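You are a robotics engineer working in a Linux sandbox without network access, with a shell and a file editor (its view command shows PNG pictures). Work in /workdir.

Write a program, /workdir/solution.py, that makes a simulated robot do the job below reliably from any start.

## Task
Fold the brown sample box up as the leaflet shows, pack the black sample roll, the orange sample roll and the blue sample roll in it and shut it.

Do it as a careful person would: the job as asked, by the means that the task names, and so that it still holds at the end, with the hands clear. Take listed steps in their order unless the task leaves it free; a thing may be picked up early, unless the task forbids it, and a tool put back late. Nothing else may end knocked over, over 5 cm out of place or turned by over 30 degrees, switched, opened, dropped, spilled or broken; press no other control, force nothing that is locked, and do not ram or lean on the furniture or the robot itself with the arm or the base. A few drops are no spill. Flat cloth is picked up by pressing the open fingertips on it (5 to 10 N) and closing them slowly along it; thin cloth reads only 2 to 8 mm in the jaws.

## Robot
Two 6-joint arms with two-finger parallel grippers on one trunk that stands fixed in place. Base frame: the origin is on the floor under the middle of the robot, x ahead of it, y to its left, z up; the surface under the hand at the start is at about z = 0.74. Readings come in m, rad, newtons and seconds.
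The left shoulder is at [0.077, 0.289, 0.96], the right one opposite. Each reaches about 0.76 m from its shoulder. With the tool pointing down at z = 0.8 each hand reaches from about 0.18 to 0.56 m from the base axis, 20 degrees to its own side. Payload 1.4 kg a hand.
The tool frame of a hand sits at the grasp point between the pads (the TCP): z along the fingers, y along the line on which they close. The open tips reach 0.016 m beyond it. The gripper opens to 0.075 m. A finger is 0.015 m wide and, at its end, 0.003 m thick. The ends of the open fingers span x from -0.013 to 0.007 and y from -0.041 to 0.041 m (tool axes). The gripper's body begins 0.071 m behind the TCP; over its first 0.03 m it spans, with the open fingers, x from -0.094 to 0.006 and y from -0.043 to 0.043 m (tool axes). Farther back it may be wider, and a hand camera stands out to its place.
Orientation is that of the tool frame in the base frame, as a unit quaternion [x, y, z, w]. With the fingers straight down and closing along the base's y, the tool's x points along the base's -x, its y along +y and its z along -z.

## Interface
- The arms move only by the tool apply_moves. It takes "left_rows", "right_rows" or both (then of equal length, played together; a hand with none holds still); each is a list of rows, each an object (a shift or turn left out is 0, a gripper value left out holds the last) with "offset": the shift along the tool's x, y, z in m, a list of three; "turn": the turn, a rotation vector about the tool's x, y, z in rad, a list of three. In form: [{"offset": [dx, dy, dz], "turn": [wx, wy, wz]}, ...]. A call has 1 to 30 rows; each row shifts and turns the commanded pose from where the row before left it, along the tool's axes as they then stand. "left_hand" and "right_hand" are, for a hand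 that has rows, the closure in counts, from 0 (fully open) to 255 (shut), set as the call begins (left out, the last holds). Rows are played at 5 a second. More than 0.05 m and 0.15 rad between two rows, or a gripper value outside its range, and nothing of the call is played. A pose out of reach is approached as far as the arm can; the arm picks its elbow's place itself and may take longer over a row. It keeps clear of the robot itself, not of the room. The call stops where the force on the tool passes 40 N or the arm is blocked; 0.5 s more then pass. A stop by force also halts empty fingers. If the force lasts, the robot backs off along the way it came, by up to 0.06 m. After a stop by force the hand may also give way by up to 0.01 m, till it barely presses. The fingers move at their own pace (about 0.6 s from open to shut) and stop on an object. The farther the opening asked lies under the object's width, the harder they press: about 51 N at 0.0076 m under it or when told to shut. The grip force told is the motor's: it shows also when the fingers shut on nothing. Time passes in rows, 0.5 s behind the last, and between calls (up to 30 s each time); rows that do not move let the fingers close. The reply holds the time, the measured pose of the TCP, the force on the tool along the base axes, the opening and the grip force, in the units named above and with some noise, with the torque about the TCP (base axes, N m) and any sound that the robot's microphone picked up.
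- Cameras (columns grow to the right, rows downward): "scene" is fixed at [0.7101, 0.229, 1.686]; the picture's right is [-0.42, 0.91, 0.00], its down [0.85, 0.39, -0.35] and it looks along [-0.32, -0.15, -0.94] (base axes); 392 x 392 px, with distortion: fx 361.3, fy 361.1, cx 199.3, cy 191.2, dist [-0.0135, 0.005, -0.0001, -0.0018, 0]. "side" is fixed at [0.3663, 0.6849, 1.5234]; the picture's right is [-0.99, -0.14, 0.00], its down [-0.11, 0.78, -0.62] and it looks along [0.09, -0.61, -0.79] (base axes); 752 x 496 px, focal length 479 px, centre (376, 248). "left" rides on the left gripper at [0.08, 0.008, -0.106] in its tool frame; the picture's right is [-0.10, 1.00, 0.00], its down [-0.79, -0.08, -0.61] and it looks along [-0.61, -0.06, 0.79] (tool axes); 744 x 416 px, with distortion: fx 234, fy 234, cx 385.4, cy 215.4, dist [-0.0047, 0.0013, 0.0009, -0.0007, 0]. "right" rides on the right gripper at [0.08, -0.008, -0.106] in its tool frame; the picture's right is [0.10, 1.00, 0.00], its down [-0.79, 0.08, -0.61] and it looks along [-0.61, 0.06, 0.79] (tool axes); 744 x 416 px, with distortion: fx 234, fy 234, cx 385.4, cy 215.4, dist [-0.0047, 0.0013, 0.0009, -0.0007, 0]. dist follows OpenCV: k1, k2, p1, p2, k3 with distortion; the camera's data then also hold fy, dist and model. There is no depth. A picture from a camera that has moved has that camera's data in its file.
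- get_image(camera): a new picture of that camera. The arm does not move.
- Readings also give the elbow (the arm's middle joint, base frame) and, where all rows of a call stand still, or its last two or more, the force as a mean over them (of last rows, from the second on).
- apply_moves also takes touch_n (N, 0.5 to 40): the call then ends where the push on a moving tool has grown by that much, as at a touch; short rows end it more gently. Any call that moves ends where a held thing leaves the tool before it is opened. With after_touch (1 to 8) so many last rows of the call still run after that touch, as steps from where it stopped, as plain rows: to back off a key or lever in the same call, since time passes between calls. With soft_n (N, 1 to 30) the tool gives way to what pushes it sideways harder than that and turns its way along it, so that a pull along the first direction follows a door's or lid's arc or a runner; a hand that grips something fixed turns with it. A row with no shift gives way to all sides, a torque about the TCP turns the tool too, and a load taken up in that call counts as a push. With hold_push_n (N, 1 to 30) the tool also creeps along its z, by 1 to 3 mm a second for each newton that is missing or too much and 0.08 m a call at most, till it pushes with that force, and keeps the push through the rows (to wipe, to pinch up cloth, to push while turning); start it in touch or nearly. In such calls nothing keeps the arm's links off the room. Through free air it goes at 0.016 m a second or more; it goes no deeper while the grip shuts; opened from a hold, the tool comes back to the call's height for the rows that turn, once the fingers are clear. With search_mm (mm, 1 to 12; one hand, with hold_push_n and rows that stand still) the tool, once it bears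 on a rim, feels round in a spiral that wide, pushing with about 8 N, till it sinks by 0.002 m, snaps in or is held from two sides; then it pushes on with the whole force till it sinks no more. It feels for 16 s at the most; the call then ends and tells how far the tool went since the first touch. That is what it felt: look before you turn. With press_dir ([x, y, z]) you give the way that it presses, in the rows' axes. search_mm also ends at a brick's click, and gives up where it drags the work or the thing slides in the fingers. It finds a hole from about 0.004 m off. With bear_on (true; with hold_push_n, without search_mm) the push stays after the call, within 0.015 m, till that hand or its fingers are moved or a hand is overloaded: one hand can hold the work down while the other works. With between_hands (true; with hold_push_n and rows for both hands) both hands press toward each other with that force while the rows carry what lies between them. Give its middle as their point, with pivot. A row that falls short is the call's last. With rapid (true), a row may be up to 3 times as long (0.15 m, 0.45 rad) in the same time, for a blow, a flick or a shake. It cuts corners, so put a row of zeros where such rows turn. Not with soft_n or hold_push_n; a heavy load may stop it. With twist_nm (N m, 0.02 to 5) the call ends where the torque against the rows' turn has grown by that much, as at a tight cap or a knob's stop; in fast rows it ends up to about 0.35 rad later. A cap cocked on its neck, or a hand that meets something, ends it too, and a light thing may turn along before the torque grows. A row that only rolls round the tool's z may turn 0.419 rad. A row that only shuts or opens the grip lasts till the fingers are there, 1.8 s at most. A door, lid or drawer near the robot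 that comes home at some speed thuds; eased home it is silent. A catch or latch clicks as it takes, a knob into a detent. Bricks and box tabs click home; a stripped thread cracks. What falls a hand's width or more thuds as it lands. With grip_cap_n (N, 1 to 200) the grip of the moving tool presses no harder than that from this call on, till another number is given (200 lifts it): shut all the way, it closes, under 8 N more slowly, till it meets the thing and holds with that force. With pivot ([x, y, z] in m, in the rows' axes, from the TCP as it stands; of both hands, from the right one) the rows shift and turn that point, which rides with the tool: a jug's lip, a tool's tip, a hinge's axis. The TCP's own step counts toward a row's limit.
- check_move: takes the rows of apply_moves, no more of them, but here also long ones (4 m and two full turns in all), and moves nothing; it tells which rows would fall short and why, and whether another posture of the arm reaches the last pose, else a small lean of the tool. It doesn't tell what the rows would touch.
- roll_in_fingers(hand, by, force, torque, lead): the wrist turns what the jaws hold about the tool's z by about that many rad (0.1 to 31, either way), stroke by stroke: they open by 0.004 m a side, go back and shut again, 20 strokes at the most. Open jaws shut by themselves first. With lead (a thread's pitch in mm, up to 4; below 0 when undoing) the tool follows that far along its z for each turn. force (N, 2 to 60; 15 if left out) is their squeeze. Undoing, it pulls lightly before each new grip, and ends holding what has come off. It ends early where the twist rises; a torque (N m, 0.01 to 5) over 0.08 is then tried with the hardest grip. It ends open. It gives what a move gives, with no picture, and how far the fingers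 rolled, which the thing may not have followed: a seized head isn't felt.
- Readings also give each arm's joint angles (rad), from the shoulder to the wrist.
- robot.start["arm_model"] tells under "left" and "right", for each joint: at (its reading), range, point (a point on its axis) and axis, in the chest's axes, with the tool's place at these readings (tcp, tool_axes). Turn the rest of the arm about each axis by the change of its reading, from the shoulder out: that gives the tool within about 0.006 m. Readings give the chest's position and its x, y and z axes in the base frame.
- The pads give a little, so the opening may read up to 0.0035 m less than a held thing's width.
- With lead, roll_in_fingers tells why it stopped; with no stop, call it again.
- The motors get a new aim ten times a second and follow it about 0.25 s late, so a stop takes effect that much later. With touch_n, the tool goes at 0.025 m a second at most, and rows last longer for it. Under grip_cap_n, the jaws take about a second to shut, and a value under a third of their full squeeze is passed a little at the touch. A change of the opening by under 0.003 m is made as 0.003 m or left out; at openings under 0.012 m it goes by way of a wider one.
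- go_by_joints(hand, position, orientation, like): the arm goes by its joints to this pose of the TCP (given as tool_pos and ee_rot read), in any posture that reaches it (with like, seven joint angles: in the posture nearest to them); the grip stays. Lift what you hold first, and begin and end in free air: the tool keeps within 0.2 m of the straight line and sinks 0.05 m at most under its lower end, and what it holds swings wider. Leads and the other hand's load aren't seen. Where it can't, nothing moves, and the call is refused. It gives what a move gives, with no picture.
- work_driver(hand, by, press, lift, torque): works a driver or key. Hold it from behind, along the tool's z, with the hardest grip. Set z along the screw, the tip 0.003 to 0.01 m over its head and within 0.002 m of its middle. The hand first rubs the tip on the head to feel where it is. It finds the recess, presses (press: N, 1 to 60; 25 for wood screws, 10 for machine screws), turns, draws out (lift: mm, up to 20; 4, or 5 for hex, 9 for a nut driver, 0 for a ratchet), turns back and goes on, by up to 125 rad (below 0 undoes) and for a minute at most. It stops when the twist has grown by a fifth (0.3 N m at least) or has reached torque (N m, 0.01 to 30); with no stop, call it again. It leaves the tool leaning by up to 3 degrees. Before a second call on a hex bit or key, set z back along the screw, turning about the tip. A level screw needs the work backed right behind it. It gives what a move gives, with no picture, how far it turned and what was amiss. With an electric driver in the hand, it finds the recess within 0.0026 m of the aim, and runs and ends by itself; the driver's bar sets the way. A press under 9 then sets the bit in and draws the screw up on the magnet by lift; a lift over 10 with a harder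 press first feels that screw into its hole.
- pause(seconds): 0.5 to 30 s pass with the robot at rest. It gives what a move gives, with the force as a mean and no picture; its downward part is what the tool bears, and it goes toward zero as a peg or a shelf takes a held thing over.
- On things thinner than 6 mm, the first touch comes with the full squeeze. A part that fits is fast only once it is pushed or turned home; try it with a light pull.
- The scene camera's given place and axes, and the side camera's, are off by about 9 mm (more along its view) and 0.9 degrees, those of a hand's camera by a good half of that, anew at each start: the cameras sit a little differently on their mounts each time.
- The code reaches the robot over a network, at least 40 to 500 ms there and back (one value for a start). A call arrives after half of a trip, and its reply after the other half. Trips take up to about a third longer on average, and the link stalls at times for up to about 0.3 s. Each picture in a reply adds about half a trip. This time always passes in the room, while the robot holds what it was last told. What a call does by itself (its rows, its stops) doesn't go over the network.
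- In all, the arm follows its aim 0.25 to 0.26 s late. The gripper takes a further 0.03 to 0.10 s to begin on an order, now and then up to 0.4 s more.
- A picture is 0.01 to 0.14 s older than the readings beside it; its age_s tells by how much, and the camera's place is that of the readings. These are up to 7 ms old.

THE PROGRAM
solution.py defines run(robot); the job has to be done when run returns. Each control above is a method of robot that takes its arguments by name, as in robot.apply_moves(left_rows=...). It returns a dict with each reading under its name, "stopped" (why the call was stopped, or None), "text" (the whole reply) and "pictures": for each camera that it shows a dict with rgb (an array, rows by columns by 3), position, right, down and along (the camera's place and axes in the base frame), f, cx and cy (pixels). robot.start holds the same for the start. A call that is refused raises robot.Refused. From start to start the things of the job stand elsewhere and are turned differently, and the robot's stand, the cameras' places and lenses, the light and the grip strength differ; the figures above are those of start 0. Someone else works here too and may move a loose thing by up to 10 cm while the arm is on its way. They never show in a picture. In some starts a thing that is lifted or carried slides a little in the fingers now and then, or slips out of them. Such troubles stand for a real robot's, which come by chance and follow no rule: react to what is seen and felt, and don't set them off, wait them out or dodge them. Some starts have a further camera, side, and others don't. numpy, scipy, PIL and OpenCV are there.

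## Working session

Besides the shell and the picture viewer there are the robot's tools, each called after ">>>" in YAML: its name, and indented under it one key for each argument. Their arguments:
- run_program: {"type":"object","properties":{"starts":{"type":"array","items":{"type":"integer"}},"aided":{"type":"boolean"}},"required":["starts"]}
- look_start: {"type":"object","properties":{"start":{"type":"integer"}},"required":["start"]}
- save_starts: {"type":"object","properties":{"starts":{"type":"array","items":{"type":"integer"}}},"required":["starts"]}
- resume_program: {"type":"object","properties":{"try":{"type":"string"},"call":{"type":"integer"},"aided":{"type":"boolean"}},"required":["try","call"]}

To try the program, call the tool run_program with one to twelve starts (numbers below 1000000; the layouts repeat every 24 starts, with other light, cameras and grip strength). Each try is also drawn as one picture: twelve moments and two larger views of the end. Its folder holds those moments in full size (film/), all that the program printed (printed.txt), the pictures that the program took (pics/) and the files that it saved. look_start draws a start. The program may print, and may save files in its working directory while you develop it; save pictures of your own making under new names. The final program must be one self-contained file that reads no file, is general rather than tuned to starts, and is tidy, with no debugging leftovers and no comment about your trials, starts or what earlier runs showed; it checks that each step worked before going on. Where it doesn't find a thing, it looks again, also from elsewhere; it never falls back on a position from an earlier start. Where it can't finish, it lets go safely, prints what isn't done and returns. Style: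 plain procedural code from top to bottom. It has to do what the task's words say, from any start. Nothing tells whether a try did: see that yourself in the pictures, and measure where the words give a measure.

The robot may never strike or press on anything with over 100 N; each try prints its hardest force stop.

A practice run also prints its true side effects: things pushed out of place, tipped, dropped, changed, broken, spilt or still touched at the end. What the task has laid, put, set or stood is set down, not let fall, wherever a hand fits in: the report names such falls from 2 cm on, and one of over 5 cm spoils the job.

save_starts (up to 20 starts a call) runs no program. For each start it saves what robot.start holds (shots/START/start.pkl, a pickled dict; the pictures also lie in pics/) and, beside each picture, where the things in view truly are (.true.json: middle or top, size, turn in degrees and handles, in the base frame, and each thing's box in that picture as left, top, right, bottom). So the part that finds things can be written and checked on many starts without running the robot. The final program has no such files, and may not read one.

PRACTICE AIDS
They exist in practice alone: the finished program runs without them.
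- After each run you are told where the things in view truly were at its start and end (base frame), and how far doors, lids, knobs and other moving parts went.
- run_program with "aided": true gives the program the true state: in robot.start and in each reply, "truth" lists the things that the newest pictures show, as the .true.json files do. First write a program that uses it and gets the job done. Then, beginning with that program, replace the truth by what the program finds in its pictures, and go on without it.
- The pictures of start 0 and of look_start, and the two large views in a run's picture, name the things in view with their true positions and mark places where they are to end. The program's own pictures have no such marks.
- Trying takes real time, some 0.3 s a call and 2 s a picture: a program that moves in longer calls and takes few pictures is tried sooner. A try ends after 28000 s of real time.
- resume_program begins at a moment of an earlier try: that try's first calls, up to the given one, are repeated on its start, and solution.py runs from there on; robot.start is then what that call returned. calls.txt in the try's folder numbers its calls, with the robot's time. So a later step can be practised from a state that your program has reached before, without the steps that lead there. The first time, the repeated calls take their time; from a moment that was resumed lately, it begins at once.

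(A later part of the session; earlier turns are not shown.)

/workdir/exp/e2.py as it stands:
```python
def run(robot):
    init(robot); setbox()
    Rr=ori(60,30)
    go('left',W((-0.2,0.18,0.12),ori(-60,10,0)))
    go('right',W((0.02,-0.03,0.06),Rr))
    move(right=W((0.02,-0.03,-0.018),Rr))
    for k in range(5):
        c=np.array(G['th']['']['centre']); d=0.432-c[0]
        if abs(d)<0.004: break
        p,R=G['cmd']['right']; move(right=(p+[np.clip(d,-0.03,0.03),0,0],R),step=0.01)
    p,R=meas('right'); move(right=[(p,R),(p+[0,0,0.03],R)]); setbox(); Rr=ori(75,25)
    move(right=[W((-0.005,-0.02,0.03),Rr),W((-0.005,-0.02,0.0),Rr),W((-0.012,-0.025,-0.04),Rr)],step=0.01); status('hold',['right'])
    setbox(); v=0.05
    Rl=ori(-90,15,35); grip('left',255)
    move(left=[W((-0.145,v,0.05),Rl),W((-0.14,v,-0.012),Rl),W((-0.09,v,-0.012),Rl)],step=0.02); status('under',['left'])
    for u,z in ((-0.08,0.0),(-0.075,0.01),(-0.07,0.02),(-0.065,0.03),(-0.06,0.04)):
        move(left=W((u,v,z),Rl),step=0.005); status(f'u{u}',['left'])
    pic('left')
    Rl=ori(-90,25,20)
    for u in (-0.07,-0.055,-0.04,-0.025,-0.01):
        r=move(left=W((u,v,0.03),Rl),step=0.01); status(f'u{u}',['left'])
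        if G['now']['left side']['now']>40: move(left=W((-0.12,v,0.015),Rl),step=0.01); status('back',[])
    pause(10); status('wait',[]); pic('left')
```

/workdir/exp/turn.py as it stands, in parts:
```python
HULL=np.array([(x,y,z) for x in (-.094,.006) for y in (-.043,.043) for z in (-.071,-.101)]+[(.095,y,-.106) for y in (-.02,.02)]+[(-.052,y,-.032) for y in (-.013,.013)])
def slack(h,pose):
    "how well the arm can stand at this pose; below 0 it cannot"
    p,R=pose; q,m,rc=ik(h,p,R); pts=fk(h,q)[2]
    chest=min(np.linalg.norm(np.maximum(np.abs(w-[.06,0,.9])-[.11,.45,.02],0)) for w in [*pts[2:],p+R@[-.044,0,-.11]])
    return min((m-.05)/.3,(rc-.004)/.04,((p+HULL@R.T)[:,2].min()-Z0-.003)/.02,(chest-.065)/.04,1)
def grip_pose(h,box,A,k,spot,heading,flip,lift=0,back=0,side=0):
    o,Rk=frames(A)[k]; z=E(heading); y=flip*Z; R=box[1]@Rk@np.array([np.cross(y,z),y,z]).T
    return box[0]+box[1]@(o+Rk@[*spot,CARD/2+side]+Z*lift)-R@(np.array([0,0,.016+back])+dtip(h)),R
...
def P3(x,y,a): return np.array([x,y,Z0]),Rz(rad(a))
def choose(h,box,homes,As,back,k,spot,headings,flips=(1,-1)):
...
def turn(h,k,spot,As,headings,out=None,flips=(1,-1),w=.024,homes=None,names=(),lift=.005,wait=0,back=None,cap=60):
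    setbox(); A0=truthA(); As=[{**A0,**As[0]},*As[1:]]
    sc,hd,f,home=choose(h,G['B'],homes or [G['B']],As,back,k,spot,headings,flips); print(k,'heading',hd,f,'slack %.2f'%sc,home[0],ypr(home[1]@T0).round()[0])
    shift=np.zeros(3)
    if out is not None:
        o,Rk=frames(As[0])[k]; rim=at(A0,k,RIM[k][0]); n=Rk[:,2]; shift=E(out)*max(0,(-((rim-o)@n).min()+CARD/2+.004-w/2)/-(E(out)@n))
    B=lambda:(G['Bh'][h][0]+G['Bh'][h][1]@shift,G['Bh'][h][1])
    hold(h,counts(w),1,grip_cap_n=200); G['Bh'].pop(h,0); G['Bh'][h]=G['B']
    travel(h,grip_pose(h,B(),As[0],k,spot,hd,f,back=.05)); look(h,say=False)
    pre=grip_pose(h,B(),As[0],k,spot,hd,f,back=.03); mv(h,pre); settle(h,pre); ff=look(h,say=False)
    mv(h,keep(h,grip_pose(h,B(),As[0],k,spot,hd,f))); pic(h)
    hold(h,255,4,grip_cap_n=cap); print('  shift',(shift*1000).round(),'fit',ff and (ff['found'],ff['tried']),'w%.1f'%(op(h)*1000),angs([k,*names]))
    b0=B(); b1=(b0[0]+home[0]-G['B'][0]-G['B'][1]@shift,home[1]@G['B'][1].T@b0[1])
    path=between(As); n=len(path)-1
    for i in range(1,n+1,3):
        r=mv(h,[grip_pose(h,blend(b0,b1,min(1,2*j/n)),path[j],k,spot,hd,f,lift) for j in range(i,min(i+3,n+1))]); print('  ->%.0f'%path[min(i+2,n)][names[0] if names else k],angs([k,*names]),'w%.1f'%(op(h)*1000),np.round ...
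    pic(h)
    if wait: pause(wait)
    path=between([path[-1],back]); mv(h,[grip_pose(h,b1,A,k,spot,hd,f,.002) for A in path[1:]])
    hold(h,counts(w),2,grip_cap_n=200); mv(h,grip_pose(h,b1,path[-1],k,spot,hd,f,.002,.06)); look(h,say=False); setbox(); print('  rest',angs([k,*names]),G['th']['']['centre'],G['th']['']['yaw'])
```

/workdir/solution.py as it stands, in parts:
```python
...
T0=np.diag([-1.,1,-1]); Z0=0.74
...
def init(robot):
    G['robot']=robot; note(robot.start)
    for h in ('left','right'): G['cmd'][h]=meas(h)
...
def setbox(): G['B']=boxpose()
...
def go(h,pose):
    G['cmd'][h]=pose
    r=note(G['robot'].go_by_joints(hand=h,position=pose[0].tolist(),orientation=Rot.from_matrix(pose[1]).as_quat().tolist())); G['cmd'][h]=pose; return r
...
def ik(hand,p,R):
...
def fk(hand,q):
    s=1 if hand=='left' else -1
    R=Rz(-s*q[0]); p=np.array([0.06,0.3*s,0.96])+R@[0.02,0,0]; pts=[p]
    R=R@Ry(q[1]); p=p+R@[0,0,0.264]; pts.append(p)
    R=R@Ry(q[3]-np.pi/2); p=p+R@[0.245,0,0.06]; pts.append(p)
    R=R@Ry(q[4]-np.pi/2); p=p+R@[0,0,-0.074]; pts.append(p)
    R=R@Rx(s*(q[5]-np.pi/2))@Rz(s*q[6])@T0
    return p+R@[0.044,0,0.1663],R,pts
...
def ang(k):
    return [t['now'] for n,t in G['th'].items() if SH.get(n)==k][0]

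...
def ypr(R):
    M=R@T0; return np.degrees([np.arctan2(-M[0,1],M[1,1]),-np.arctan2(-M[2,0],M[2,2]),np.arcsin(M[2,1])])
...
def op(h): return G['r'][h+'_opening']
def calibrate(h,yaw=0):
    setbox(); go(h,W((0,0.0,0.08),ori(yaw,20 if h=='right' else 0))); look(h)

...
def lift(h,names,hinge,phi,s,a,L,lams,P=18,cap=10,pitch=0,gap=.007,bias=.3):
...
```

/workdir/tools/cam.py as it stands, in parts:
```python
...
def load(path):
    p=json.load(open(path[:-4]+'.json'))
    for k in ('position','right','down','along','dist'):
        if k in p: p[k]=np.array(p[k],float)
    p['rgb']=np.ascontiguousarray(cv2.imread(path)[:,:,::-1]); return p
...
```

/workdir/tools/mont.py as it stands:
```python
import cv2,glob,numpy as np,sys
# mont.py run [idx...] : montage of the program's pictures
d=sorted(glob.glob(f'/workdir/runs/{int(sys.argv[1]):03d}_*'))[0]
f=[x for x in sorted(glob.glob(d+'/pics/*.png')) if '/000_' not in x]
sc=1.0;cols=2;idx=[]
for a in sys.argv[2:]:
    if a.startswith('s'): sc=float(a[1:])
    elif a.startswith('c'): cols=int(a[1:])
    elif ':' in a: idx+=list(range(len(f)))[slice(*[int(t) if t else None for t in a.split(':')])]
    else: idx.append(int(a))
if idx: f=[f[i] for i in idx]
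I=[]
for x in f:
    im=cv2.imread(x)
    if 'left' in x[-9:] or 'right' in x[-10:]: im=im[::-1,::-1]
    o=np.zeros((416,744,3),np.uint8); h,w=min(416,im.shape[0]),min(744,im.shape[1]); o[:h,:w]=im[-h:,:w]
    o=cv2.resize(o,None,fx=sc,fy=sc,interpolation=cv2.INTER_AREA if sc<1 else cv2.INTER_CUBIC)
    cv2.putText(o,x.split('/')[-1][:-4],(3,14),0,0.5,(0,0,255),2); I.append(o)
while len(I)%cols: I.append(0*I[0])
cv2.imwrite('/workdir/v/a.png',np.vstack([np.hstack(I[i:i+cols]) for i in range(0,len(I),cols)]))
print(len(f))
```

```bash
cd /workdir; ls runs/037*/; cat > tools/probe.py <<'E'
exec(open('/workdir/solution.py').read())
import pickle,re,glob
from scipy.optimize import least_squares
out=pickle.load(open(glob.glob('/workdir/runs/037*/probe.pkl')[0],'rb'))
S=[];OK=[]
import collections; C=collections.Counter()
for path,t in out:
    m=re.search(r'\(row (\d+): ([^;]*);',t)
    if not m: OK.append(path[-1]); continue
    i=int(m.group(1))-1; C[m.group(2)]+=1
    if 'body' in m.group(2) and i>4:
        d=float(re.search(r'short by ([\d.]+) m',t).group(1)); u=path[i-1][0]-path[i][0]; u/=np.linalg.norm(u)
        S.append((path[i][0]+u*min(d,.01),path[i][1]))
print(C,len(OK),len(S))
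def pts(pose):
    p,R=pose; q=ik('left',p,R)[0]; a=fk('left',q)[2]
    return {'cam':p+R@[.08,.008,-.106],'wr':a[3],'w2':a[2],'body':p+R@[-.044,0,-.09]}
for s in S[:45]: print(s[0].round(3),ypr(s[1]).round(),*[k+str(v[[0,2]].round(3)) for k,v in pts(s).items()])
E
python tools/probe.py
```

```text
calls.txt
film
film.png
log.pkl
pics
printed.txt
probe.pkl
solution.py
Counter({"the arm would meet the robot's body": 64, 'joint 3, 4 at its end (1 is at the shoulder)': 1}) 151 64
[0.262 0.159 0.768] [-98.  17.  19.] cam[0.258 0.844] wr[0.207 0.93 ] w2[0.183 0.997] body[0.228 0.861]
[ 0.221 -0.042  0.841] [ 35.  -0. -44.] cam[0.11  0.912] wr[0.192 0.961] w2[0.166 1.014] body[0.222 0.906]
[0.319 0.381 0.807] [ -4.  40. -54.] cam[0.192 0.819] wr[0.255 0.899] w2[0.264 0.972] body[0.301 0.865]
[0.267 0.252 0.84 ] [56. 48. 10.] cam[0.189 0.852] wr[0.235 0.982] w2[0.25  1.053] body[0.26  0.932]
[0.257 0.334 0.815] [104.  -5. -12.] cam[0.243 0.923] wr[0.209 0.973] w2[0.198 1.046] body[0.227 0.898]
[0.318 0.131 0.821] [-7. 40. -5.] cam[0.192 0.851] wr[0.249 0.977] w2[0.213 1.036] body[0.296 0.918]
[0.201 0.33  0.825] [41. 19. 11.] cam[0.123 0.9  ] wr[0.214 0.993] w2[0.205 1.067] body[0.224 0.923]
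[0.209 0.301 0.762] [-82.  -8. -16.] cam[0.239 0.871] wr[0.26  0.914] w2[0.282 0.985] body[0.239 0.842]
[0.313 0.078 0.794] [-21.  46.  -5.] cam[0.193 0.808] wr[0.234 0.94 ] w2[0.197 0.992] body[0.284 0.887]
[0.308 0.346 0.794] [ 17.  15. -39.] cam[0.191 0.853] wr[0.277 0.927] w2[0.272 1.001] body[0.309 0.87 ]
[0.268 0.318 0.812] [-16.  16. -63.] cam[0.186 0.841] wr[0.307 0.889] w2[0.352 0.939] body[0.309 0.856]
[0.22  0.197 0.796] [86. -3.  7.] cam[0.221 0.906] wr[0.244 0.958] w2[0.252 1.032] body[0.234 0.883]
[0.278 0.37  0.797] [50. 49. 26.] cam[0.19  0.809] wr[0.264 0.924] w2[0.253 0.998] body[0.284 0.879]
[ 0.252 -0.088  0.852] [-47.  34.  60.] cam[0.142 0.88 ] wr[0.111 0.933] w2[0.11  1.007] body[0.18  0.901]
[0.23  0.214 0.798] [100. -17.  21.] cam[0.275 0.917] wr[0.268 0.935] w2[0.292 1.005] body[0.245 0.867]
[0.273 0.33  0.823] [121. -46.  41.] cam[0.33  0.928] wr[0.242 0.886] w2[0.281 0.934] body[0.241 0.846]
[0.275 0.146 0.818] [50. 40. 12.] cam[0.19  0.848] wr[0.252 0.97 ] w2[0.268 1.039] body[0.274 0.913]
[0.27  0.365 0.816] [116. -14.  -9.] cam[0.269 0.935] wr[0.212 0.966] w2[0.206 1.039] body[0.231 0.893]
[0.278 0.286 0.777] [-116.  -48.   10.] cam[0.254 0.907] wr[0.198 0.856] w2[0.209 0.928] body[0.231 0.805]
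[0.21  0.128 0.81 ] [ 40. -16. -33.] cam[0.126 0.911] wr[0.228 0.934] w2[0.204 1.004] body[0.236 0.873]
[ 0.206 -0.078  0.813] [-65.  14. -27.] cam[0.203 0.884] wr[0.277 0.966] w2[0.269 1.039] body[0.254 0.9  ]
[0.296 0.007 0.8  ] [ 18.   3. -52.] cam[0.189 0.857] wr[0.289 0.905] w2[0.245 0.956] body[0.311 0.858]
[0.287 0.066 0.815] [-99. -29.  54.] cam[0.19  0.899] wr[0.169 0.889] w2[0.173 0.961] body[0.228 0.849]
[0.261 0.262 0.819] [-47.  42. -45.] cam[0.189 0.832] wr[0.286 0.927] w2[0.316 0.994] body[0.292 0.887]
[0.288 0.381 0.803] [16. 27. -3.] cam[0.17  0.861] wr[0.251 0.971] w2[0.221 1.037] body[0.285 0.903]
[0.251 0.112 0.832] [-98. -13.  19.] cam[0.226 0.949] wr[0.191 0.976] w2[0.191 1.05 ] body[0.217 0.906]
[0.301 0.106 0.801] [-36.  44.  19.] cam[0.195 0.823] wr[0.204 0.943] w2[0.174 0.998] body[0.258 0.891]
[0.235 0.252 0.768] [ 60. -13. -31.] cam[0.149 0.868] wr[0.208 0.898] w2[0.197 0.972] body[0.232 0.835]
[ 0.32  -0.036  0.8  ] [-2. 36. 23.] cam[0.193 0.84 ] wr[0.256 0.948] w2[0.257 1.022] body[0.302 0.891]
[0.247 0.305 0.807] [ 84. -32. -42.] cam[0.153 0.901] wr[0.183 0.895] w2[0.192 0.968] body[0.222 0.846]
[0.318 0.163 0.804] [-1. 32. -1.] cam[0.194 0.852] wr[0.267 0.969] w2[0.238 1.034] body[0.308 0.904]
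[0.251 0.068 0.836] [-72.  33.  32.] cam[0.197 0.879] wr[0.154 0.975] w2[0.134 1.032] body[0.198 0.92 ]
[0.249 0.295 0.775] [ 33.   7. -19.] cam[0.151 0.862] wr[0.238 0.936] w2[0.222 1.008] body[0.259 0.864]
[0.229 0.183 0.846] [ 54. -14. -41.] cam[0.129 0.933] wr[0.198 0.96 ] w2[0.167 1.027] body[0.226 0.904]
[0.201 0.488 0.77 ] [64. 21. 33.] cam[0.18  0.833] wr[0.277 0.913] w2[0.275 0.987] body[0.254 0.854]
[0.27  0.339 0.809] [-118.  -40.  -29.] cam[0.329 0.921] wr[0.246 0.895] w2[0.278 0.959] body[0.245 0.844]
[0.274 0.128 0.784] [ 19. -12. -60.] cam[0.186 0.837] wr[0.304 0.86 ] w2[0.282 0.931] body[0.31  0.823]
[0.245 0.19  0.789] [ 99. -44.  19.] cam[0.278 0.916] wr[0.25  0.873] w2[0.276 0.942] body[0.241 0.821]
[0.236 0.139 0.836] [-95. -49.  -2.] cam[0.247 0.965] wr[0.226 0.91 ] w2[0.25  0.962] body[0.229 0.861]
[0.274 0.164 0.783] [55. 35. -6.] cam[0.191 0.823] wr[0.225 0.944] w2[0.227 1.018] body[0.256 0.882]
[0.24  0.33  0.803] [-109.   -2.   -7.] cam[0.285 0.91 ] wr[0.244 0.967] w2[0.253 1.041] body[0.236 0.892]
[0.293 0.421 0.803] [ 53.  10. -44.] cam[0.18  0.863] wr[0.207 0.927] w2[0.198 0.999] body[0.257 0.873]
[0.296 0.168 0.792] [25. 34. 32.] cam[0.188 0.833] wr[0.28 0.93] w2[0.296 1.   ] body[0.305 0.876]
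[0.265 0.174 0.832] [-106.  -14.   53.] cam[0.191 0.912] wr[0.126 0.923] w2[0.115 0.99 ] body[0.188 0.879]
[0.318 0.12  0.8  ] [-32.  27.  51.] cam[0.195 0.842] wr[0.218 0.905] w2[0.213 0.978] body[0.275 0.862]
```

```bash
cd /workdir; sed -i '$d' tools/probe.py; cat >> tools/probe.py <<'E'
PT=[[(.08,.008,-.106)],[(x,y,z) for x in (-.094,.006) for y in (-.043,.043) for z in (-.071,-.101)],[(-.044,0,-.166)],[(-.044,0,-.13)],[(0,y,z) for y in (-.04,.04) for z in (0,-.04)]]
def feat(pose):
    p,R=pose; return [p+np.array(g)@R.T for g in PT]+[np.array([fk('left',ik('left',p,R)[0])[2][2]])]
FS=[feat(s) for s in S]; FO=[feat(s) for s in OK]
def dist(f,x): return np.array([np.hypot(np.maximum(g[:,0]-x[0],0)+np.minimum(g[:,0]-x[0],0)*.0,np.maximum(np.maximum(g[:,2]-x[2],x[1]-g[:,2]),0)).min()-r for g,r in zip(f,x[3:])])
best=None
rng=np.random.default_rng(0)
for t in range(12):
    x0=np.r_[.16,.82,.87,.03,.015,.05,.05,.01,.05]+rng.normal(0,.01,9)
    r=least_squares(lambda x:np.r_[[dist(f,x).min() for f in FS],[min(0,dist(f,x).min()) for f in FO],(x-x0)*.02],x0,loss='soft_l1',f_scale=.003)
    if best is None or r.cost<best.cost: best=r
x=best.x; print(x); print(np.round([dist(f,x).min()*1000 for f in FS]).astype(int),[int(dist(f,x).argmin()) for f in FS]); print(np.sort([dist(f,x).min()*1000 for f in FO])[:12].round())
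E
python tools/probe.py
```

```text
Counter({"the arm would meet the robot's body": 64, 'joint 3, 4 at its end (1 is at the shoulder)': 1}) 151 64
[0.2016 0.8084 0.8767 0.     0.     0.     0.     0.     0.029 ]
[0 0 0 0 0 0 0 0 0 0 0 0 0 0 0 0 0 0 0 0 0 0 0 0 0 0 0 0 0 0 0 0 0 0 0 0 0 0 0 0 0 0 0 0 0 0 0 0 0 0 0 0 0 0 0 0 0 0 0 0 0 0 0 0] [1, 1, 0, 0, 1, 0, 4, 1, 0, 0, 0, 1, 0, 1, 1, 1, 0, 1, 2, 1, 4, 0, 3, 0, 0, 1, 0, 1, 0, 1, 0, 1, 1, 1, 1, 1, 0, 1, 1, 1, 1, 1, 0, 1, 0, 1, 1, 0, 1, 0, 1, 0, 0, 1, 3, 1, 1, 1, 0, 0, 2, 1, 1, 4]
[-0. -0. -0. -0. -0. -0. -0. -0. -0. -0. -0. -0.]
```

```bash
cd /workdir; python - <<'E'
s=open('tools/probe.py').read()
a=s.index('def dist'); b=s.index('best=None')
s=s[:a]+'''def sd(g,x):
    a=g[:,0]-x[0]; b=np.maximum(g[:,2]-x[2],x[1]-g[:,2]); return (np.hypot(np.maximum(a,0),np.maximum(b,0))+np.minimum(np.maximum(a,b),0)).min()
def dist(f,x): return np.array([sd(g,x)-r for g,r in zip(f,x[3:])])
'''+s[b:]
s=s.replace("[min(0,dist(f,x).min()) for f in FO]","[min(0,dist(f,x).min()) for f in FO],x[3]-.03").replace('range(12)','range(5)')
open('tools/probe.py','w').write(s)
E
python tools/probe.py
```

```text
Counter({"the arm would meet the robot's body": 64, 'joint 3, 4 at its end (1 is at the shoulder)': 1}) 151 64
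[0.2318 0.8709 0.8229 0.0301 0.027  0.0327 0.0294 0.0272 0.0426]
[ 0  2 22 -3 -2 -2  4  2  6  0  0  3  4  2 -2  3 -5 -2  0 -2 13  4 10 -2  8  6  2  2  1 -1 -1  1  5 -1 -3  0  4  0  6  8 -2 -1  8  0 -1 -1  4 -2 -1 10  3 10 -4 -1  4 -2  2  7  0  1 -1 -2  4  2] [1, 4, 0, 4, 4, 0, 4, 1, 1, 0, 0, 4, 1, 1, 4, 1, 0, 4, 2, 1, 4, 0, 1, 4, 0, 4, 1, 1, 0, 1, 0, 4, 1, 4, 1, 1, 0, 3, 4, 1, 4, 1, 0, 1, 0, 1, 4, 1, 1, 1, 4, 0, 0, 1, 0, 1, 1, 4, 0, 0, 3, 4, 3, 4]
[-6. -4. -4. -3. -3. -3. -2. -2. -2. -2. -2. -2.]
```

```bash
cd /workdir; python - <<'E'
s=open('exp/turn.py').read()
a=s.index('    p,R=pose; q,m,rc=ik'); b=s.index('def grip_pose')
s=s[:a]+'''    p,R=pose; q,m,rc=ik(h,p,R); hull=p+HULL@R.T; wrist=p+R@[-.044,0,-.166]
    chest=min(np.maximum(hull[:,0]-.195,hull[:,2]-.95).min(),max(wrist[0]-.215,wrist[2]-.975))
    return min((m-.05)/.3,(rc-.004)/.04,(hull[:,2].min()-Z0-.003)/.02,chest/.04,1)
'''+s[b:]
s=s.replace("    b0=B(); b1=","    if op(h)<.001: raise RuntimeError('empty')\n    b0=B(); b1=")
s=s.replace("    shift=np.zeros(3)\n","    if sc<-.1: raise RuntimeError('no plan')\n    shift=np.zeros(3)\n")
open('exp/turn.py','w').write(s)
E
cat > exp/e5.py <<'E'
HOMES=[P3(x,y,a) for a in (45,30,60,15) for x in (.42,.39,.45) for y in (.12,.18,.24)]
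def run(robot):
    init(robot); setbox(); h='left'
    go('right',(np.array([0.3,-0.3,0.95]),T0)); calibrate(h,-90)
    for side,ear,su,sv,g in (('RS','RBE',1,1,62),('LS','LBE',-1,1,62)):
        for k in range(4):
            lift(h,[ear],(.1*su,.0832*sv),90*sv,sv,.012,.0453 if sv>0 else .0493,[8,18,28,36,44,52],P=16,cap=8)
            if ang(ear)>g-44: break
        turn(h,ear,(.099*su,.096*sv),[{ear:g},{side:62}],[-90*sv-su*sv*d for d in (25,35,15,45,5,-5)],90*sv,homes=HOMES,names=[side],back={side:30,ear:g-15})
        turn(h,side,(.098*su,.078*sv),[{side:68},{side:150}],[90+90*su+su*d for d in (30,20,40,10,0,50)],90-90*su,homes=HOMES[::-1],names=[side,ear],back={side:84},w=.03)
E
./mk e5; python - <<'E'
exec(open('/workdir/solution.py').read())
for b in [(.45,.085,36),(.42,.12,45),(.45,.2,15),(.42,.2,15),(.42,.2,30),(.42,.2,0)]:
  for side,ear,su,sv,g in (('LS','LBE',-1,1,62),('RS','RBE',1,1,62)):
    r=choose('left',P3(*b),HOMES,[{ear:g},{side:62}],{side:30,ear:g-15},ear,(.099*su,.096*sv),[-90*sv-su*sv*d for d in (25,35,15,45,5,-5)])
    print(b,ear,round(r[0],2),r[1:3],r[3][0],ypr(r[3][1]@T0).round()[0],end=' | ')
    r=choose('left',P3(*b),HOMES,[{side:68},{side:150}],{side:84},side,(.098*su,.078*sv),[90+90*su+su*d for d in (30,20,40,10,0,50)])
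    print(side,round(r[0],2),r[1:3],r[3][0],ypr(r[3][1]@T0).round()[0])
E
```

```text
(0.45, 0.085, 36) LBE -0.86 (-85, 1) [0.45 0.12 0.74] 45.0 | LS 0.3 (0, 1) [0.45 0.12 0.74] 60.0
(0.45, 0.085, 36) RBE 0.96 (-105, -1) [0.42 0.12 0.74] 45.0 | RS 0.65 (200, -1) [0.42 0.12 0.74] 45.0
(0.42, 0.12, 45) LBE -1.39 (-85, -1) [0.42 0.12 0.74] 45.0 | LS -0.53 (0, 1) [0.42 0.12 0.74] 45.0
(0.42, 0.12, 45) RBE 1.0 (-115, -1) [0.42 0.12 0.74] 45.0 | RS 0.73 (190, -1) [0.42 0.12 0.74] 45.0
(0.45, 0.2, 15) LBE -0.47 (-75, -1) [0.45 0.12 0.74] 45.0 | LS 0.65 (0, 1) [0.45 0.12 0.74] 60.0
(0.45, 0.2, 15) RBE -0.16 (-95, -1) [0.42 0.12 0.74] 45.0 | RS -1.08 (210, -1) [0.42 0.12 0.74] 45.0
(0.42, 0.2, 15) LBE -1.22 (-75, -1) [0.42 0.12 0.74] 45.0 | LS 0.3 (0, 1) [0.45 0.12 0.74] 60.0
(0.42, 0.2, 15) RBE -0.16 (-95, -1) [0.42 0.12 0.74] 45.0 | RS -0.23 (200, 1) [0.45 0.24 0.74] 30.0
(0.42, 0.2, 30) LBE -1.26 (-85, -1) [0.42 0.12 0.74] 45.0 | LS -0.31 (0, 1) [0.42 0.12 0.74] 45.0
(0.42, 0.2, 30) RBE 0.89 (-105, -1) [0.42 0.12 0.74] 45.0 | RS 0.55 (200, -1) [0.42 0.12 0.74] 45.0
(0.42, 0.2, 0) LBE -0.3 (-75, -1) [0.45 0.12 0.74] 45.0 | LS 0.65 (0, 1) [0.45 0.12 0.74] 60.0
(0.42, 0.2, 0) RBE -0.62 (-95, -1) [0.42 0.12 0.74] 45.0 | RS -1.28 (200, 1) [0.42 0.18 0.74] 45.0
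```

>>> run_program:
  starts: [18]
  aided: true

```text
start 18: the program crashed; ended at 101 s after 69 calls; force stops 0; side effects: none; picture: runs/038_start18/film.png
truly, at the start (base frame, m): brown sample box middle [0.45, 0.085, 0.741], turned 36.0 degrees; black sample roll middle [0.494, -0.191, 0.752], turned 170.0 degrees; brown sample box inside top [0.449, 0.086, 0.743], turned 36.0 degrees; orange sample roll middle [0.598, -0.324, 0.752], turned 164.0 degrees; blue sample roll middle [0.716, -0.135, 0.752], turned -98.0 degrees; brown sample box left back ear middle [0.307, 0.111, 0.741], turned to 0.0 degrees (shut 90.0, open 0.0); brown sample box left side middle [0.369, 0.026, 0.741], turned to 0.0 degrees (shut 90.0, open 0.0); brown sample box back wall middle [0.388, 0.171, 0.741], turned to -0.0 degrees (shut 90.0, open 0.0); brown sample box left lid wing middle [0.253, 0.2, 0.741], turned to 0.0 degrees (shut 90.0, open 0.0); brown sample box lid middle [0.329, 0.252, 0.741], turned to 0.0 degrees (shut 90.0, open 0.0); brown sample box left front ear middle [0.432, -0.06, 0.741], turned to 0.0 degrees (shut 90.0, open 0.0); brown sample box right back ear middle [0.469, 0.229, 0.741], turned to 0.0 degrees (shut 90.0, open 0.0); brown sample box front wall middle [0.513, 0.0, 0.741], turned to -0.0 degrees (shut 90.0, open 0.0); brown sample box right side middle [0.532, 0.144, 0.741], turned to 0.0 degrees (shut 90.0, open 0.0); brown sample box right lid wing middle [0.401, 0.308, 0.741], turned to 0.0 degrees (shut 90.0, open 0.0); brown sample box wall top middle [0.526, -0.018, 0.741], turned to -0.0 degrees (shut 90.0, open 0.0)
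truly, at the end (base frame, m): brown sample box middle [0.454, 0.076, 0.742], turned 35.0 degrees; black sample roll middle [0.494, -0.191, 0.752], turned 170.0 degrees; brown sample box inside top [0.453, 0.077, 0.743], turned 35.0 degrees; orange sample roll middle [0.598, -0.324, 0.752], turned 164.0 degrees; blue sample roll middle [0.716, -0.135, 0.752], turned -98.0 degrees; brown sample box right back ear middle [0.476, 0.219, 0.745], turned to 8.6 degrees (shut 90.0, open 0.0); brown sample box right lid wing middle [0.408, 0.3, 0.742], turned to -0.1 degrees (shut 90.0, open 0.0); brown sample box back wall middle [0.393, 0.163, 0.742], turned to 0.0 degrees (shut 90.0, open 0.0); brown sample box right side middle [0.536, 0.134, 0.742], turned to -0.0 degrees (shut 90.0, open 0.0); brown sample box lid middle [0.335, 0.245, 0.742], turned to -0.0 degrees (shut 90.0, open 0.0); brown sample box lid flap middle [0.28, 0.324, 0.742], turned to -0.0 degrees (shut 90.0, open 0.0); brown sample box left back ear middle [0.311, 0.104, 0.742], turned to 0.0 degrees (shut 90.0, open 0.0); brown sample box left lid wing middle [0.259, 0.195, 0.742], turned to -0.0 degrees (shut 90.0, open 0.0); brown sample box right front ear middle [0.597, 0.046, 0.742], turned to 0.0 degrees (shut 90.0, open 0.0); brown sample box left side middle [0.371, 0.018, 0.741], turned to 0.0 degrees (shut 90.0, open 0.0); brown sample box front wall middle [0.514, -0.011, 0.742], turned to -0.0 degrees (shut 90.0, open 0.0)
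truly, parts that move: brown sample box left back ear turns from 90 (shut) to 0 (open) degrees: 0 at the start, 0 to 0 on the way, 0 at the end; brown sample box left side turns from 90 (shut) to 0 (open) degrees: 0 at the start, 0 to 0 on the way, 0 at the end; brown sample box back wall turns from 90 (shut) to 0 (open) degrees: -0 at the start, -0 to 0.1 on the way, 0 at the end; brown sample box left lid wing turns from 90 (shut) to 0 (open) degrees: 0 at the start, 0 to 0 on the way, -0 at the end; brown sample box lid turns from 90 (shut) to 0 (open) degrees: 0 at the start, -0.1 to 0.1 on the way, -0 at the end; brown sample box left front ear turns from 90 (shut) to 0 (open) degrees: 0 at the start, 0 to 0 on the way, 0 at the end; brown sample box right back ear turns from 90 (shut) to 0 (open) degrees: 0 at the start, 0 to 30.5 on the way, 8.6 at the end; brown sample box front wall turns from 90 (shut) to 0 (open) degrees: -0 at the start, -0 to -0 on the way, -0 at the end
tips left [ 8.3544  1.7338 -3.7436] 0.19152319515095267
   see l w75.1 [-41.3   0.6  79.3] [33.8  3.2 78.9] [-87.9  -0.8  -0.1] 92 109 {}
RBE lift w51.3 [101.   76.1   3.4] [101.  127.4   1.1] | 8 w51 RBE12 | 18 w50 RBE24 rest RBE6
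RBE lift w43.9 [98.8 83.   3.5] [ 98.9 126.9   1.8] | 8 w44 RBE14 | 18 w43 RBE25 rest RBE6
RBE lift w54.1 [98.  73.   3.4] [ 98.3 127.1   1.1] | 8 w53 RBE18 | 18 w50 RBE30 rest RBE10
RBE lift w51.3 [97.6 75.2  3.3] [ 98.1 126.4   1.1] | 8 w51 RBE22 | 18 w42 RBE30 rest RBE9
RBE heading -105 -1 slack 0.96 [0.42 0.12 0.74] 45.0
  shift [ 0. 33.  0.] fit (139, 165) w0.0 RBE9 RS-0
Traceback (most recent call last):
  File "solution.py", line 419, in run
    turn(h,ear,(.099*su,.096*sv),[{ear:g},{side:62}],[-90*sv-su*sv*d for d in (25,35,15,45,5,-5)],90*sv,homes=HOMES,names=[side],back={side:30,ear:g-15})
    ~~~~^^^^^^^^^^^^^^^^^^^^^^^^^^^^^^^^^^^^^^^^^^^^^^^^^^^^^^^^^^^^^^^^^^^^^^^^^^^^^^^^^^^^^^^^^^^^^^^^^^^^^^^^^^^^^^^^^^^^^^^^^^^^^^^^^^^^^^^^^^^^^^^^^
  File "solution.py", line 402, in turn
    if op(h)<.001: raise RuntimeError('empty')
                   ^^^^^^^^^^^^^^^^^^^^^^^^^^^
RuntimeError: empty
```

>>> run_program:
  starts: [5]
  aided: true

```text
start 5: the program crashed; ended at 73 s after 60 calls; force stops 0; side effects: none; picture: runs/039_start5/film.png
truly, at the start (base frame, m): brown sample box middle [0.4, 0.094, 0.741], turned 35.0 degrees; black sample roll middle [0.351, -0.302, 0.752], turned -159.0 degrees; brown sample box inside top [0.399, 0.096, 0.743], turned 35.0 degrees; orange sample roll middle [0.636, -0.177, 0.752], turned 178.0 degrees; blue sample roll middle [0.439, -0.138, 0.752], turned -157.0 degrees; brown sample box left back ear middle [0.258, 0.122, 0.741], turned to 0.0 degrees (shut 90.0, open 0.0); brown sample box left side middle [0.318, 0.036, 0.741], turned to 0.0 degrees (shut 90.0, open 0.0); brown sample box left front ear middle [0.379, -0.051, 0.741], turned to 0.0 degrees (shut 90.0, open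 0.0); brown sample box back wall middle [0.339, 0.181, 0.741], turned to -0.0 degrees (shut 90.0, open 0.0); brown sample box left lid wing middle [0.205, 0.213, 0.741], turned to 0.0 degrees (shut 90.0, open 0.0); brown sample box lid middle [0.282, 0.263, 0.741], turned to -0.0 degrees (shut 90.0, open 0.0); brown sample box inner wall middle [0.487, -0.029, 0.741], turned to 0.0 degrees (shut 90.0, open 0.0); brown sample box wall top middle [0.474, -0.011, 0.741], turned to 0.0 degrees (shut 90.0, open 0.0); brown sample box front wall middle [0.461, 0.008, 0.741], turned to -0.0 degrees (shut 90.0, open 0.0); brown sample box right back ear middle [0.422, 0.238, 0.741], turned to 0.0 degrees (shut 90.0, open 0.0); brown sample box right side middle [0.483, 0.152, 0.741], turned to 0.0 degrees (shut 90.0, open 0.0)
truly, at the end (base frame, m): brown sample box middle [0.414, 0.1, 0.741], turned 40.0 degrees; black sample roll middle [0.351, -0.302, 0.752], turned -159.0 degrees; brown sample box inside top [0.413, 0.102, 0.743], turned 40.0 degrees; orange sample roll middle [0.636, -0.177, 0.752], turned 178.0 degrees; blue sample roll middle [0.439, -0.138, 0.752], turned -157.0 degrees; brown sample box right back ear middle [0.421, 0.244, 0.751], turned to 9.5 degrees (shut 90.0, open 0.0); brown sample box right side middle [0.49, 0.165, 0.748], turned to 20.4 degrees (shut 90.0, open 0.0); brown sample box right lid wing middle [0.349, 0.319, 0.742], turned to 0.1 degrees (shut 90.0, open 0.0); brown sample box back wall middle [0.346, 0.181, 0.742], turned to 0.1 degrees (shut 90.0, open 0.0); brown sample box lid middle [0.281, 0.258, 0.742], turned to -0.1 degrees (shut 90.0, open 0.0); brown sample box right front ear middle [0.558, 0.083, 0.748], turned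 to -0.0 degrees (shut 90.0, open 0.0); brown sample box left back ear middle [0.27, 0.116, 0.742], turned to 1.2 degrees (shut 90.0, open 0.0); brown sample box front wall middle [0.482, 0.02, 0.742], turned to 0.0 degrees (shut 90.0, open 0.0); brown sample box left side middle [0.337, 0.036, 0.742], turned to 1.3 degrees (shut 90.0, open 0.0); brown sample box wall top middle [0.496, 0.002, 0.742], turned to 0.0 degrees (shut 90.0, open 0.0); brown sample box left lid wing middle [0.209, 0.202, 0.742], turned to 0.1 degrees (shut 90.0, open 0.0)
truly, parts that move: brown sample box left back ear turns from 90 (shut) to 0 (open) degrees: 0 at the start, 0 to 1.2 on the way, 1.2 at the end; brown sample box left side turns from 90 (shut) to 0 (open) degrees: 0 at the start, 0 to 1.5 on the way, 1.3 at the end; brown sample box left front ear turns from 90 (shut) to 0 (open) degrees: 0 at the start, 0 to 0 on the way, 0 at the end; brown sample box back wall turns from 90 (shut) to 0 (open) degrees: -0 at the start, -0 to 0.3 on the way, 0.1 at the end; brown sample box left lid wing turns from 90 (shut) to 0 (open) degrees: 0 at the start, 0 to 0.1 on the way, 0.1 at the end; brown sample box lid turns from 90 (shut) to 0 (open) degrees: -0 at the start, -0.1 to -0 on the way, -0.1 at the end; brown sample box inner wall turns from 90 (shut) to 0 (open) degrees: 0 at the start, 0 to 0 on the way, 0 at the end; brown sample box wall top turns from 90 (shut) to 0 (open) degrees: 0 at the start, 0 to 0 on the way, 0 at the end
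tips left [ 3.3777  2.2664 -3.2752] 0.2594723740266543
   see l w74.9 [-45.9  -1.8  77. ] [29.  -2.8 78.6] [-90.8   3.6   1. ] 104 110 {}
RBE lift w51.1 [100.1  76.8   3.1] [100.  127.9   1.2] | 8 w51 RBE11 | 18 w50 RBE23 | 28 w49 RBE35 rest RBE12
RBE lift w52.6 [97.8 74.3  3.2] [ 98.2 126.9   1.3] | 8 w49 RBE24 | 18 w46 RBE36 | 28 w43 RBE46 rest RBE20
RBE heading -115 -1 slack 0.99 [0.42 0.12 0.74] 45.0
  shift [ 0. 27.  0.] fit (171, 207) w2.2 RBE54 RS-0
  ->23 RBE60 RS20 w2.2 [3. 0. 1.] [-0.23  0.25 -0.08] 0
  ->46 RBE61 RS43 w2.2 [ 5. -0. -2.] [-0.26  0.25 -0.04] 2
  ->62 RBE60 RS56 w2.2 [ 3. -0. -1.] [-0.16  0.2  -0.1 ] 4
  rest RBE32 RS26 [0.441, 0.113, 0.742] 46.0
RS heading 190 -1 slack 0.57 [0.45 0.24 0.74] 15.0
  shift [17.  0.  0.] fit (137, 150) w0.0 RS20 RS20 RBE10
Traceback (most recent call last):
  File "solution.py", line 420, in run
    turn(h,side,(.098*su,.078*sv),[{side:68},{side:150}],[90+90*su+su*d for d in (30,20,40,10,0,50)],90-90*su,homes=HOMES[::-1],names=[side,ear],back={side:84},w=.03)
    ~~~~^^^^^^^^^^^^^^^^^^^^^^^^^^^^^^^^^^^^^^^^^^^^^^^^^^^^^^^^^^^^^^^^^^^^^^^^^^^^^^^^^^^^^^^^^^^^^^^^^^^^^^^^^^^^^^^^^^^^^^^^^^^^^^^^^^^^^^^^^^^^^^^^^^^^^^^^^^^^^^
  File "solution.py", line 402, in turn
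    if op(h)<.001: raise RuntimeError('empty')
                   ^^^^^^^^^^^^^^^^^^^^^^^^^^^
RuntimeError: empty
```

```bash
cd /workdir; python tools/mont.py 39 -8: s0.7 c2
```

```text
8
```

View /workdir/v/a.png

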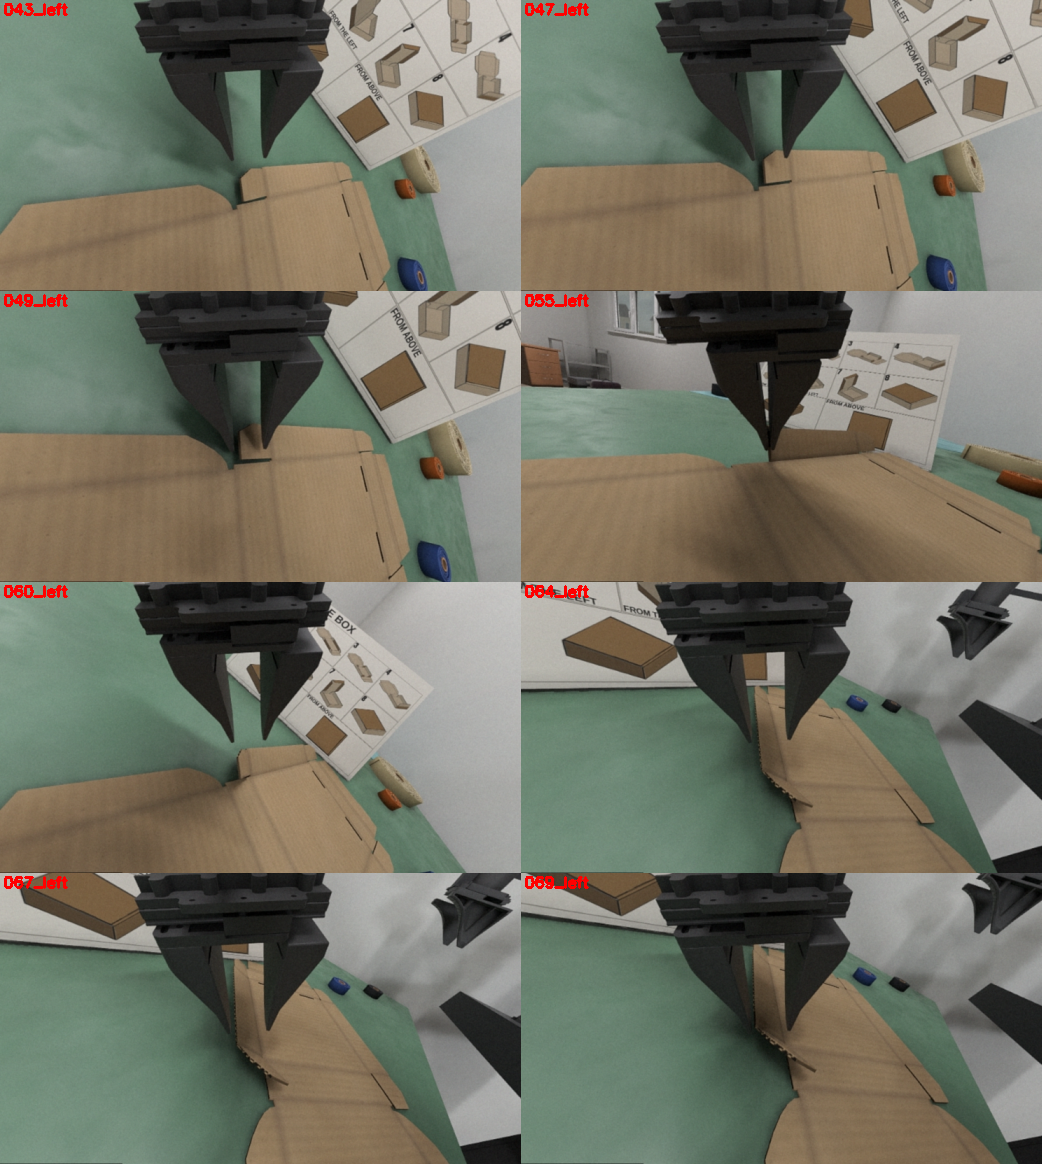

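```bash
cd /workdir
cat > tools/map.py <<'E'
exec(open('/workdir/solution.py').read())
def table(name,h,As,back,k,spot,hds,yaws=(0,15,30,45,60,75),xs=(.36,.40,.44,.48),ys=(.1,.2,.3)):
    print(name)
    for a in yaws:
        print('%4d'%a,end=' ')
        for y in ys:
            for x in xs:
                b=P3(x,y,a); r=choose(h,b,[b],As,back,k,spot,hds); print('%4.1f/%4d%s'%(r[0],r[1],'+-'[r[2]<0]) if r[0]>0 else '    .     ',end='')
            print('|',end='')
        print()
E
python - <<'E'
exec(open('/workdir/tools/map.py').read())
for side,ear,su,sv,g in (('RS','RBE',1,1,62),('LS','LBE',-1,1,62),('LS','LFE',-1,-1,70),('RS','RFE',1,-1,80)):
    table(ear,'left',[{ear:g},{side:45,ear:g-10},{side:90,ear:25}],{side:50,ear:25},ear,(.099*su,.096*sv),[-90*sv-su*sv*d for d in (35,30,40,25,45,50)],yaws=(-30,-15,0,15,30,45,60,75))
for side,su,sv in (('RS',1,1),('LS',-1,-1),('LS',-1,1)):
    table(side,'left',[{side:85},{side:146}],{side:84},side,(.098*su,.078*sv),[90+90*su+su*d for d in (0,10,20,30,-10)])
E
```

```text
RBE
 -30     .         .         .         .     |    .         .         .         .     |    .         .         .         .     |
 -15     .         .         .         .     |    .         .         .         .     |    .         .         .         .     |
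   0     .         .         .         .     |    .         .         .         .     |    .         .         .         .     |
  15     .         .         .         .     |    .         .         .         .     |    .         .         .         .     |
  30  0.2/-125-    .         .         .     |    .         .         .         .     |    .         .         .         .     |
  45     .      0.2/-125- 0.2/-125-    .     |    .      0.0/-125-    .         .     |    .         .         .         .     |
  60     .         .      0.2/-125- 0.2/-125-|    .         .      0.2/-125- 0.2/-125-|    .         .         .         .     |
  75     .         .         .      0.2/-125-|    .         .         .      0.2/-125-|    .         .         .      0.2/-125-|
LBE
 -30     .         .         .         .     |    .         .         .         .     |    .         .         .         .     |
 -15     .         .         .         .     |    .         .         .         .     |    .         .         .         .     |
   0     .         .         .      0.0/ -50-|    .         .         .      0.0/ -50-|    .         .         .         .     |
  15     .         .         .         .     |    .         .         .         .     |    .         .         .         .     |
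  30     .         .         .         .     |    .         .         .         .     |    .         .         .         .     |
  45     .         .         .         .     |    .         .         .         .     |    .         .         .         .     |
  60     .         .         .         .     |    .         .         .         .     |    .         .         .         .     |
  75     .         .         .         .     |    .         .         .         .     |    .         .         .         .     |
LFE
 -30     .         .         .         .     |    .         .         .         .     |    .         .         .         .     |
 -15     .         .         .         .     |    .         .         .         .     |    .         .         .         .     |
   0     .         .         .         .     |    .         .         .         .     |    .         .         .         .     |
  15     .         .         .         .     |    .         .         .         .     |    .         .         .         .     |
  30     .         .         .         .     |    .         .         .         .     |    .         .         .         .     |
  45     .         .         .         .     |    .         .         .         .     |    .         .         .         .     |
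  60     .         .         .         .     |    .         .         .         .     |    .         .         .         .     |
  75     .         .         .         .     |    .         .         .         .     |    .         .         .         .     |
RFE
 -30     .         .         .         .     |    .         .         .         .     |    .         .         .         .     |
 -15     .         .         .         .     |    .         .         .         .     |    .         .         .         .     |
   0     .         .         .         .     |    .         .         .         .     |    .         .         .         .     |
  15     .         .         .         .     |    .         .         .         .     |    .         .         .         .     |
  30     .         .         .         .     |    .         .         .         .     |    .         .         .         .     |
  45     .         .         .         .     |    .         .         .         .     |    .         .         .         .     |
  60     .         .         .         .     |    .         .         .         .     |    .         .         .         .     |
  75     .         .         .         .     |    .         .         .         .     |    .         .         .         .     |
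RS
   0  1.0/ 180- 1.0/ 190- 0.6/ 210-    .     | 0.7/ 170- 1.0/ 180- 0.4/ 180+    .     | 1.0/ 180+ 0.9/ 170+ 0.5/ 170-    .     |
  15  1.0/ 180- 1.0/ 180- 1.0/ 190- 0.8/ 210-| 0.9/ 180- 1.0/ 180- 1.0/ 190- 0.6/ 210-| 0.6/ 210- 0.8/ 210- 0.7/ 180+    .     |
  30  1.0/ 180- 1.0/ 180- 1.0/ 190- 1.0/ 200-| 1.0/ 180- 1.0/ 180- 1.0/ 180- 1.0/ 190-| 0.7/ 170- 1.0/ 180- 1.0/ 190- 0.8/ 200-|
  45  0.4/ 170- 1.0/ 180- 1.0/ 180- 1.0/ 190-| 0.4/ 170- 1.0/ 180- 1.0/ 180- 1.0/ 190-| 0.4/ 170- 1.0/ 180- 1.0/ 180- 1.0/ 190-|
  60  0.1/ 170- 0.8/ 180- 1.0/ 180- 1.0/ 180-| 0.1/ 170- 0.8/ 180- 1.0/ 180- 1.0/ 180-| 0.1/ 170- 0.8/ 180- 1.0/ 180- 1.0/ 180-|
  75  0.0/ 170- 0.7/ 180- 1.0/ 190- 1.0/ 190-| 0.0/ 170- 0.7/ 170- 1.0/ 180- 1.0/ 180-| 0.0/ 170- 0.7/ 170- 1.0/ 180- 1.0/ 180-|
LS
   0  0.1/ -30+    .         .         .     | 0.2/ -20-    .         .         .     | 0.0/ -20-    .         .         .     |
  15  0.5/ -30+ 0.5/ -30+    .         .     | 0.5/ -30+ 0.0/ -30+    .         .     | 0.2/ -20-    .         .         .     |
  30  0.6/ -20+ 0.8/ -30+ 0.6/ -30+    .     | 0.6/ -20+ 0.8/ -30+ 0.5/ -30+    .     | 0.4/ -30+ 0.2/ -30+    .         .     |
  45  1.0/ -10+ 1.0/ -20+ 0.8/ -30+ 0.6/ -30+| 0.9/ -10+ 1.0/ -20+ 0.8/ -30+ 0.6/ -30+| 0.7/ -20+ 0.8/ -30+ 0.7/ -30+    .     |
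  60  1.0/ -10+ 1.0/ -10+ 1.0/ -20+ 0.8/ -30+| 1.0/ -10+ 1.0/ -10+ 1.0/ -20+ 0.8/ -30+| 1.0/ -20+ 1.0/ -20+ 0.8/ -20+ 0.8/ -30+|
  75  1.0/ -10+ 1.0/ -20+ 0.9/ -20+ 0.8/ -30+| 1.0/   0+ 1.0/ -10+ 1.0/ -10+ 1.0/ -20+| 1.0/ -10+ 1.0/ -10+ 1.0/ -20+ 0.8/ -30+|
LS
   0  0.1/ -20-    .         .         .     |    .         .         .         .     |    .         .         .         .     |
  15     .      0.4/ -30+    .         .     |    .      0.1/ -20-    .         .     |    .         .         .         .     |
  30     .      0.0/   0+ 0.6/ -20+ 0.8/ -30+|    .         .      0.3/ -30+    .     |    .         .         .         .     |
  45     .      0.1/  10+ 0.4/   0+ 0.9/ -20+|    .         .      0.4/ -10+ 0.7/ -20+|    .         .         .      0.1/ -30+|
  60     .      0.4/  10+ 0.9/   0+ 1.0/   0+|    .      0.4/  10+ 0.9/   0+ 1.0/ -10+|    .      0.1/  10+ 0.2/ -10+ 0.6/ -20+|
  75     .      0.7/  10+ 1.0/   0+ 1.0/   0+|    .      0.7/  10+ 1.0/   0+ 1.0/   0+|    .      0.7/  10+ 1.0/   0+ 1.0/ -10+|
```

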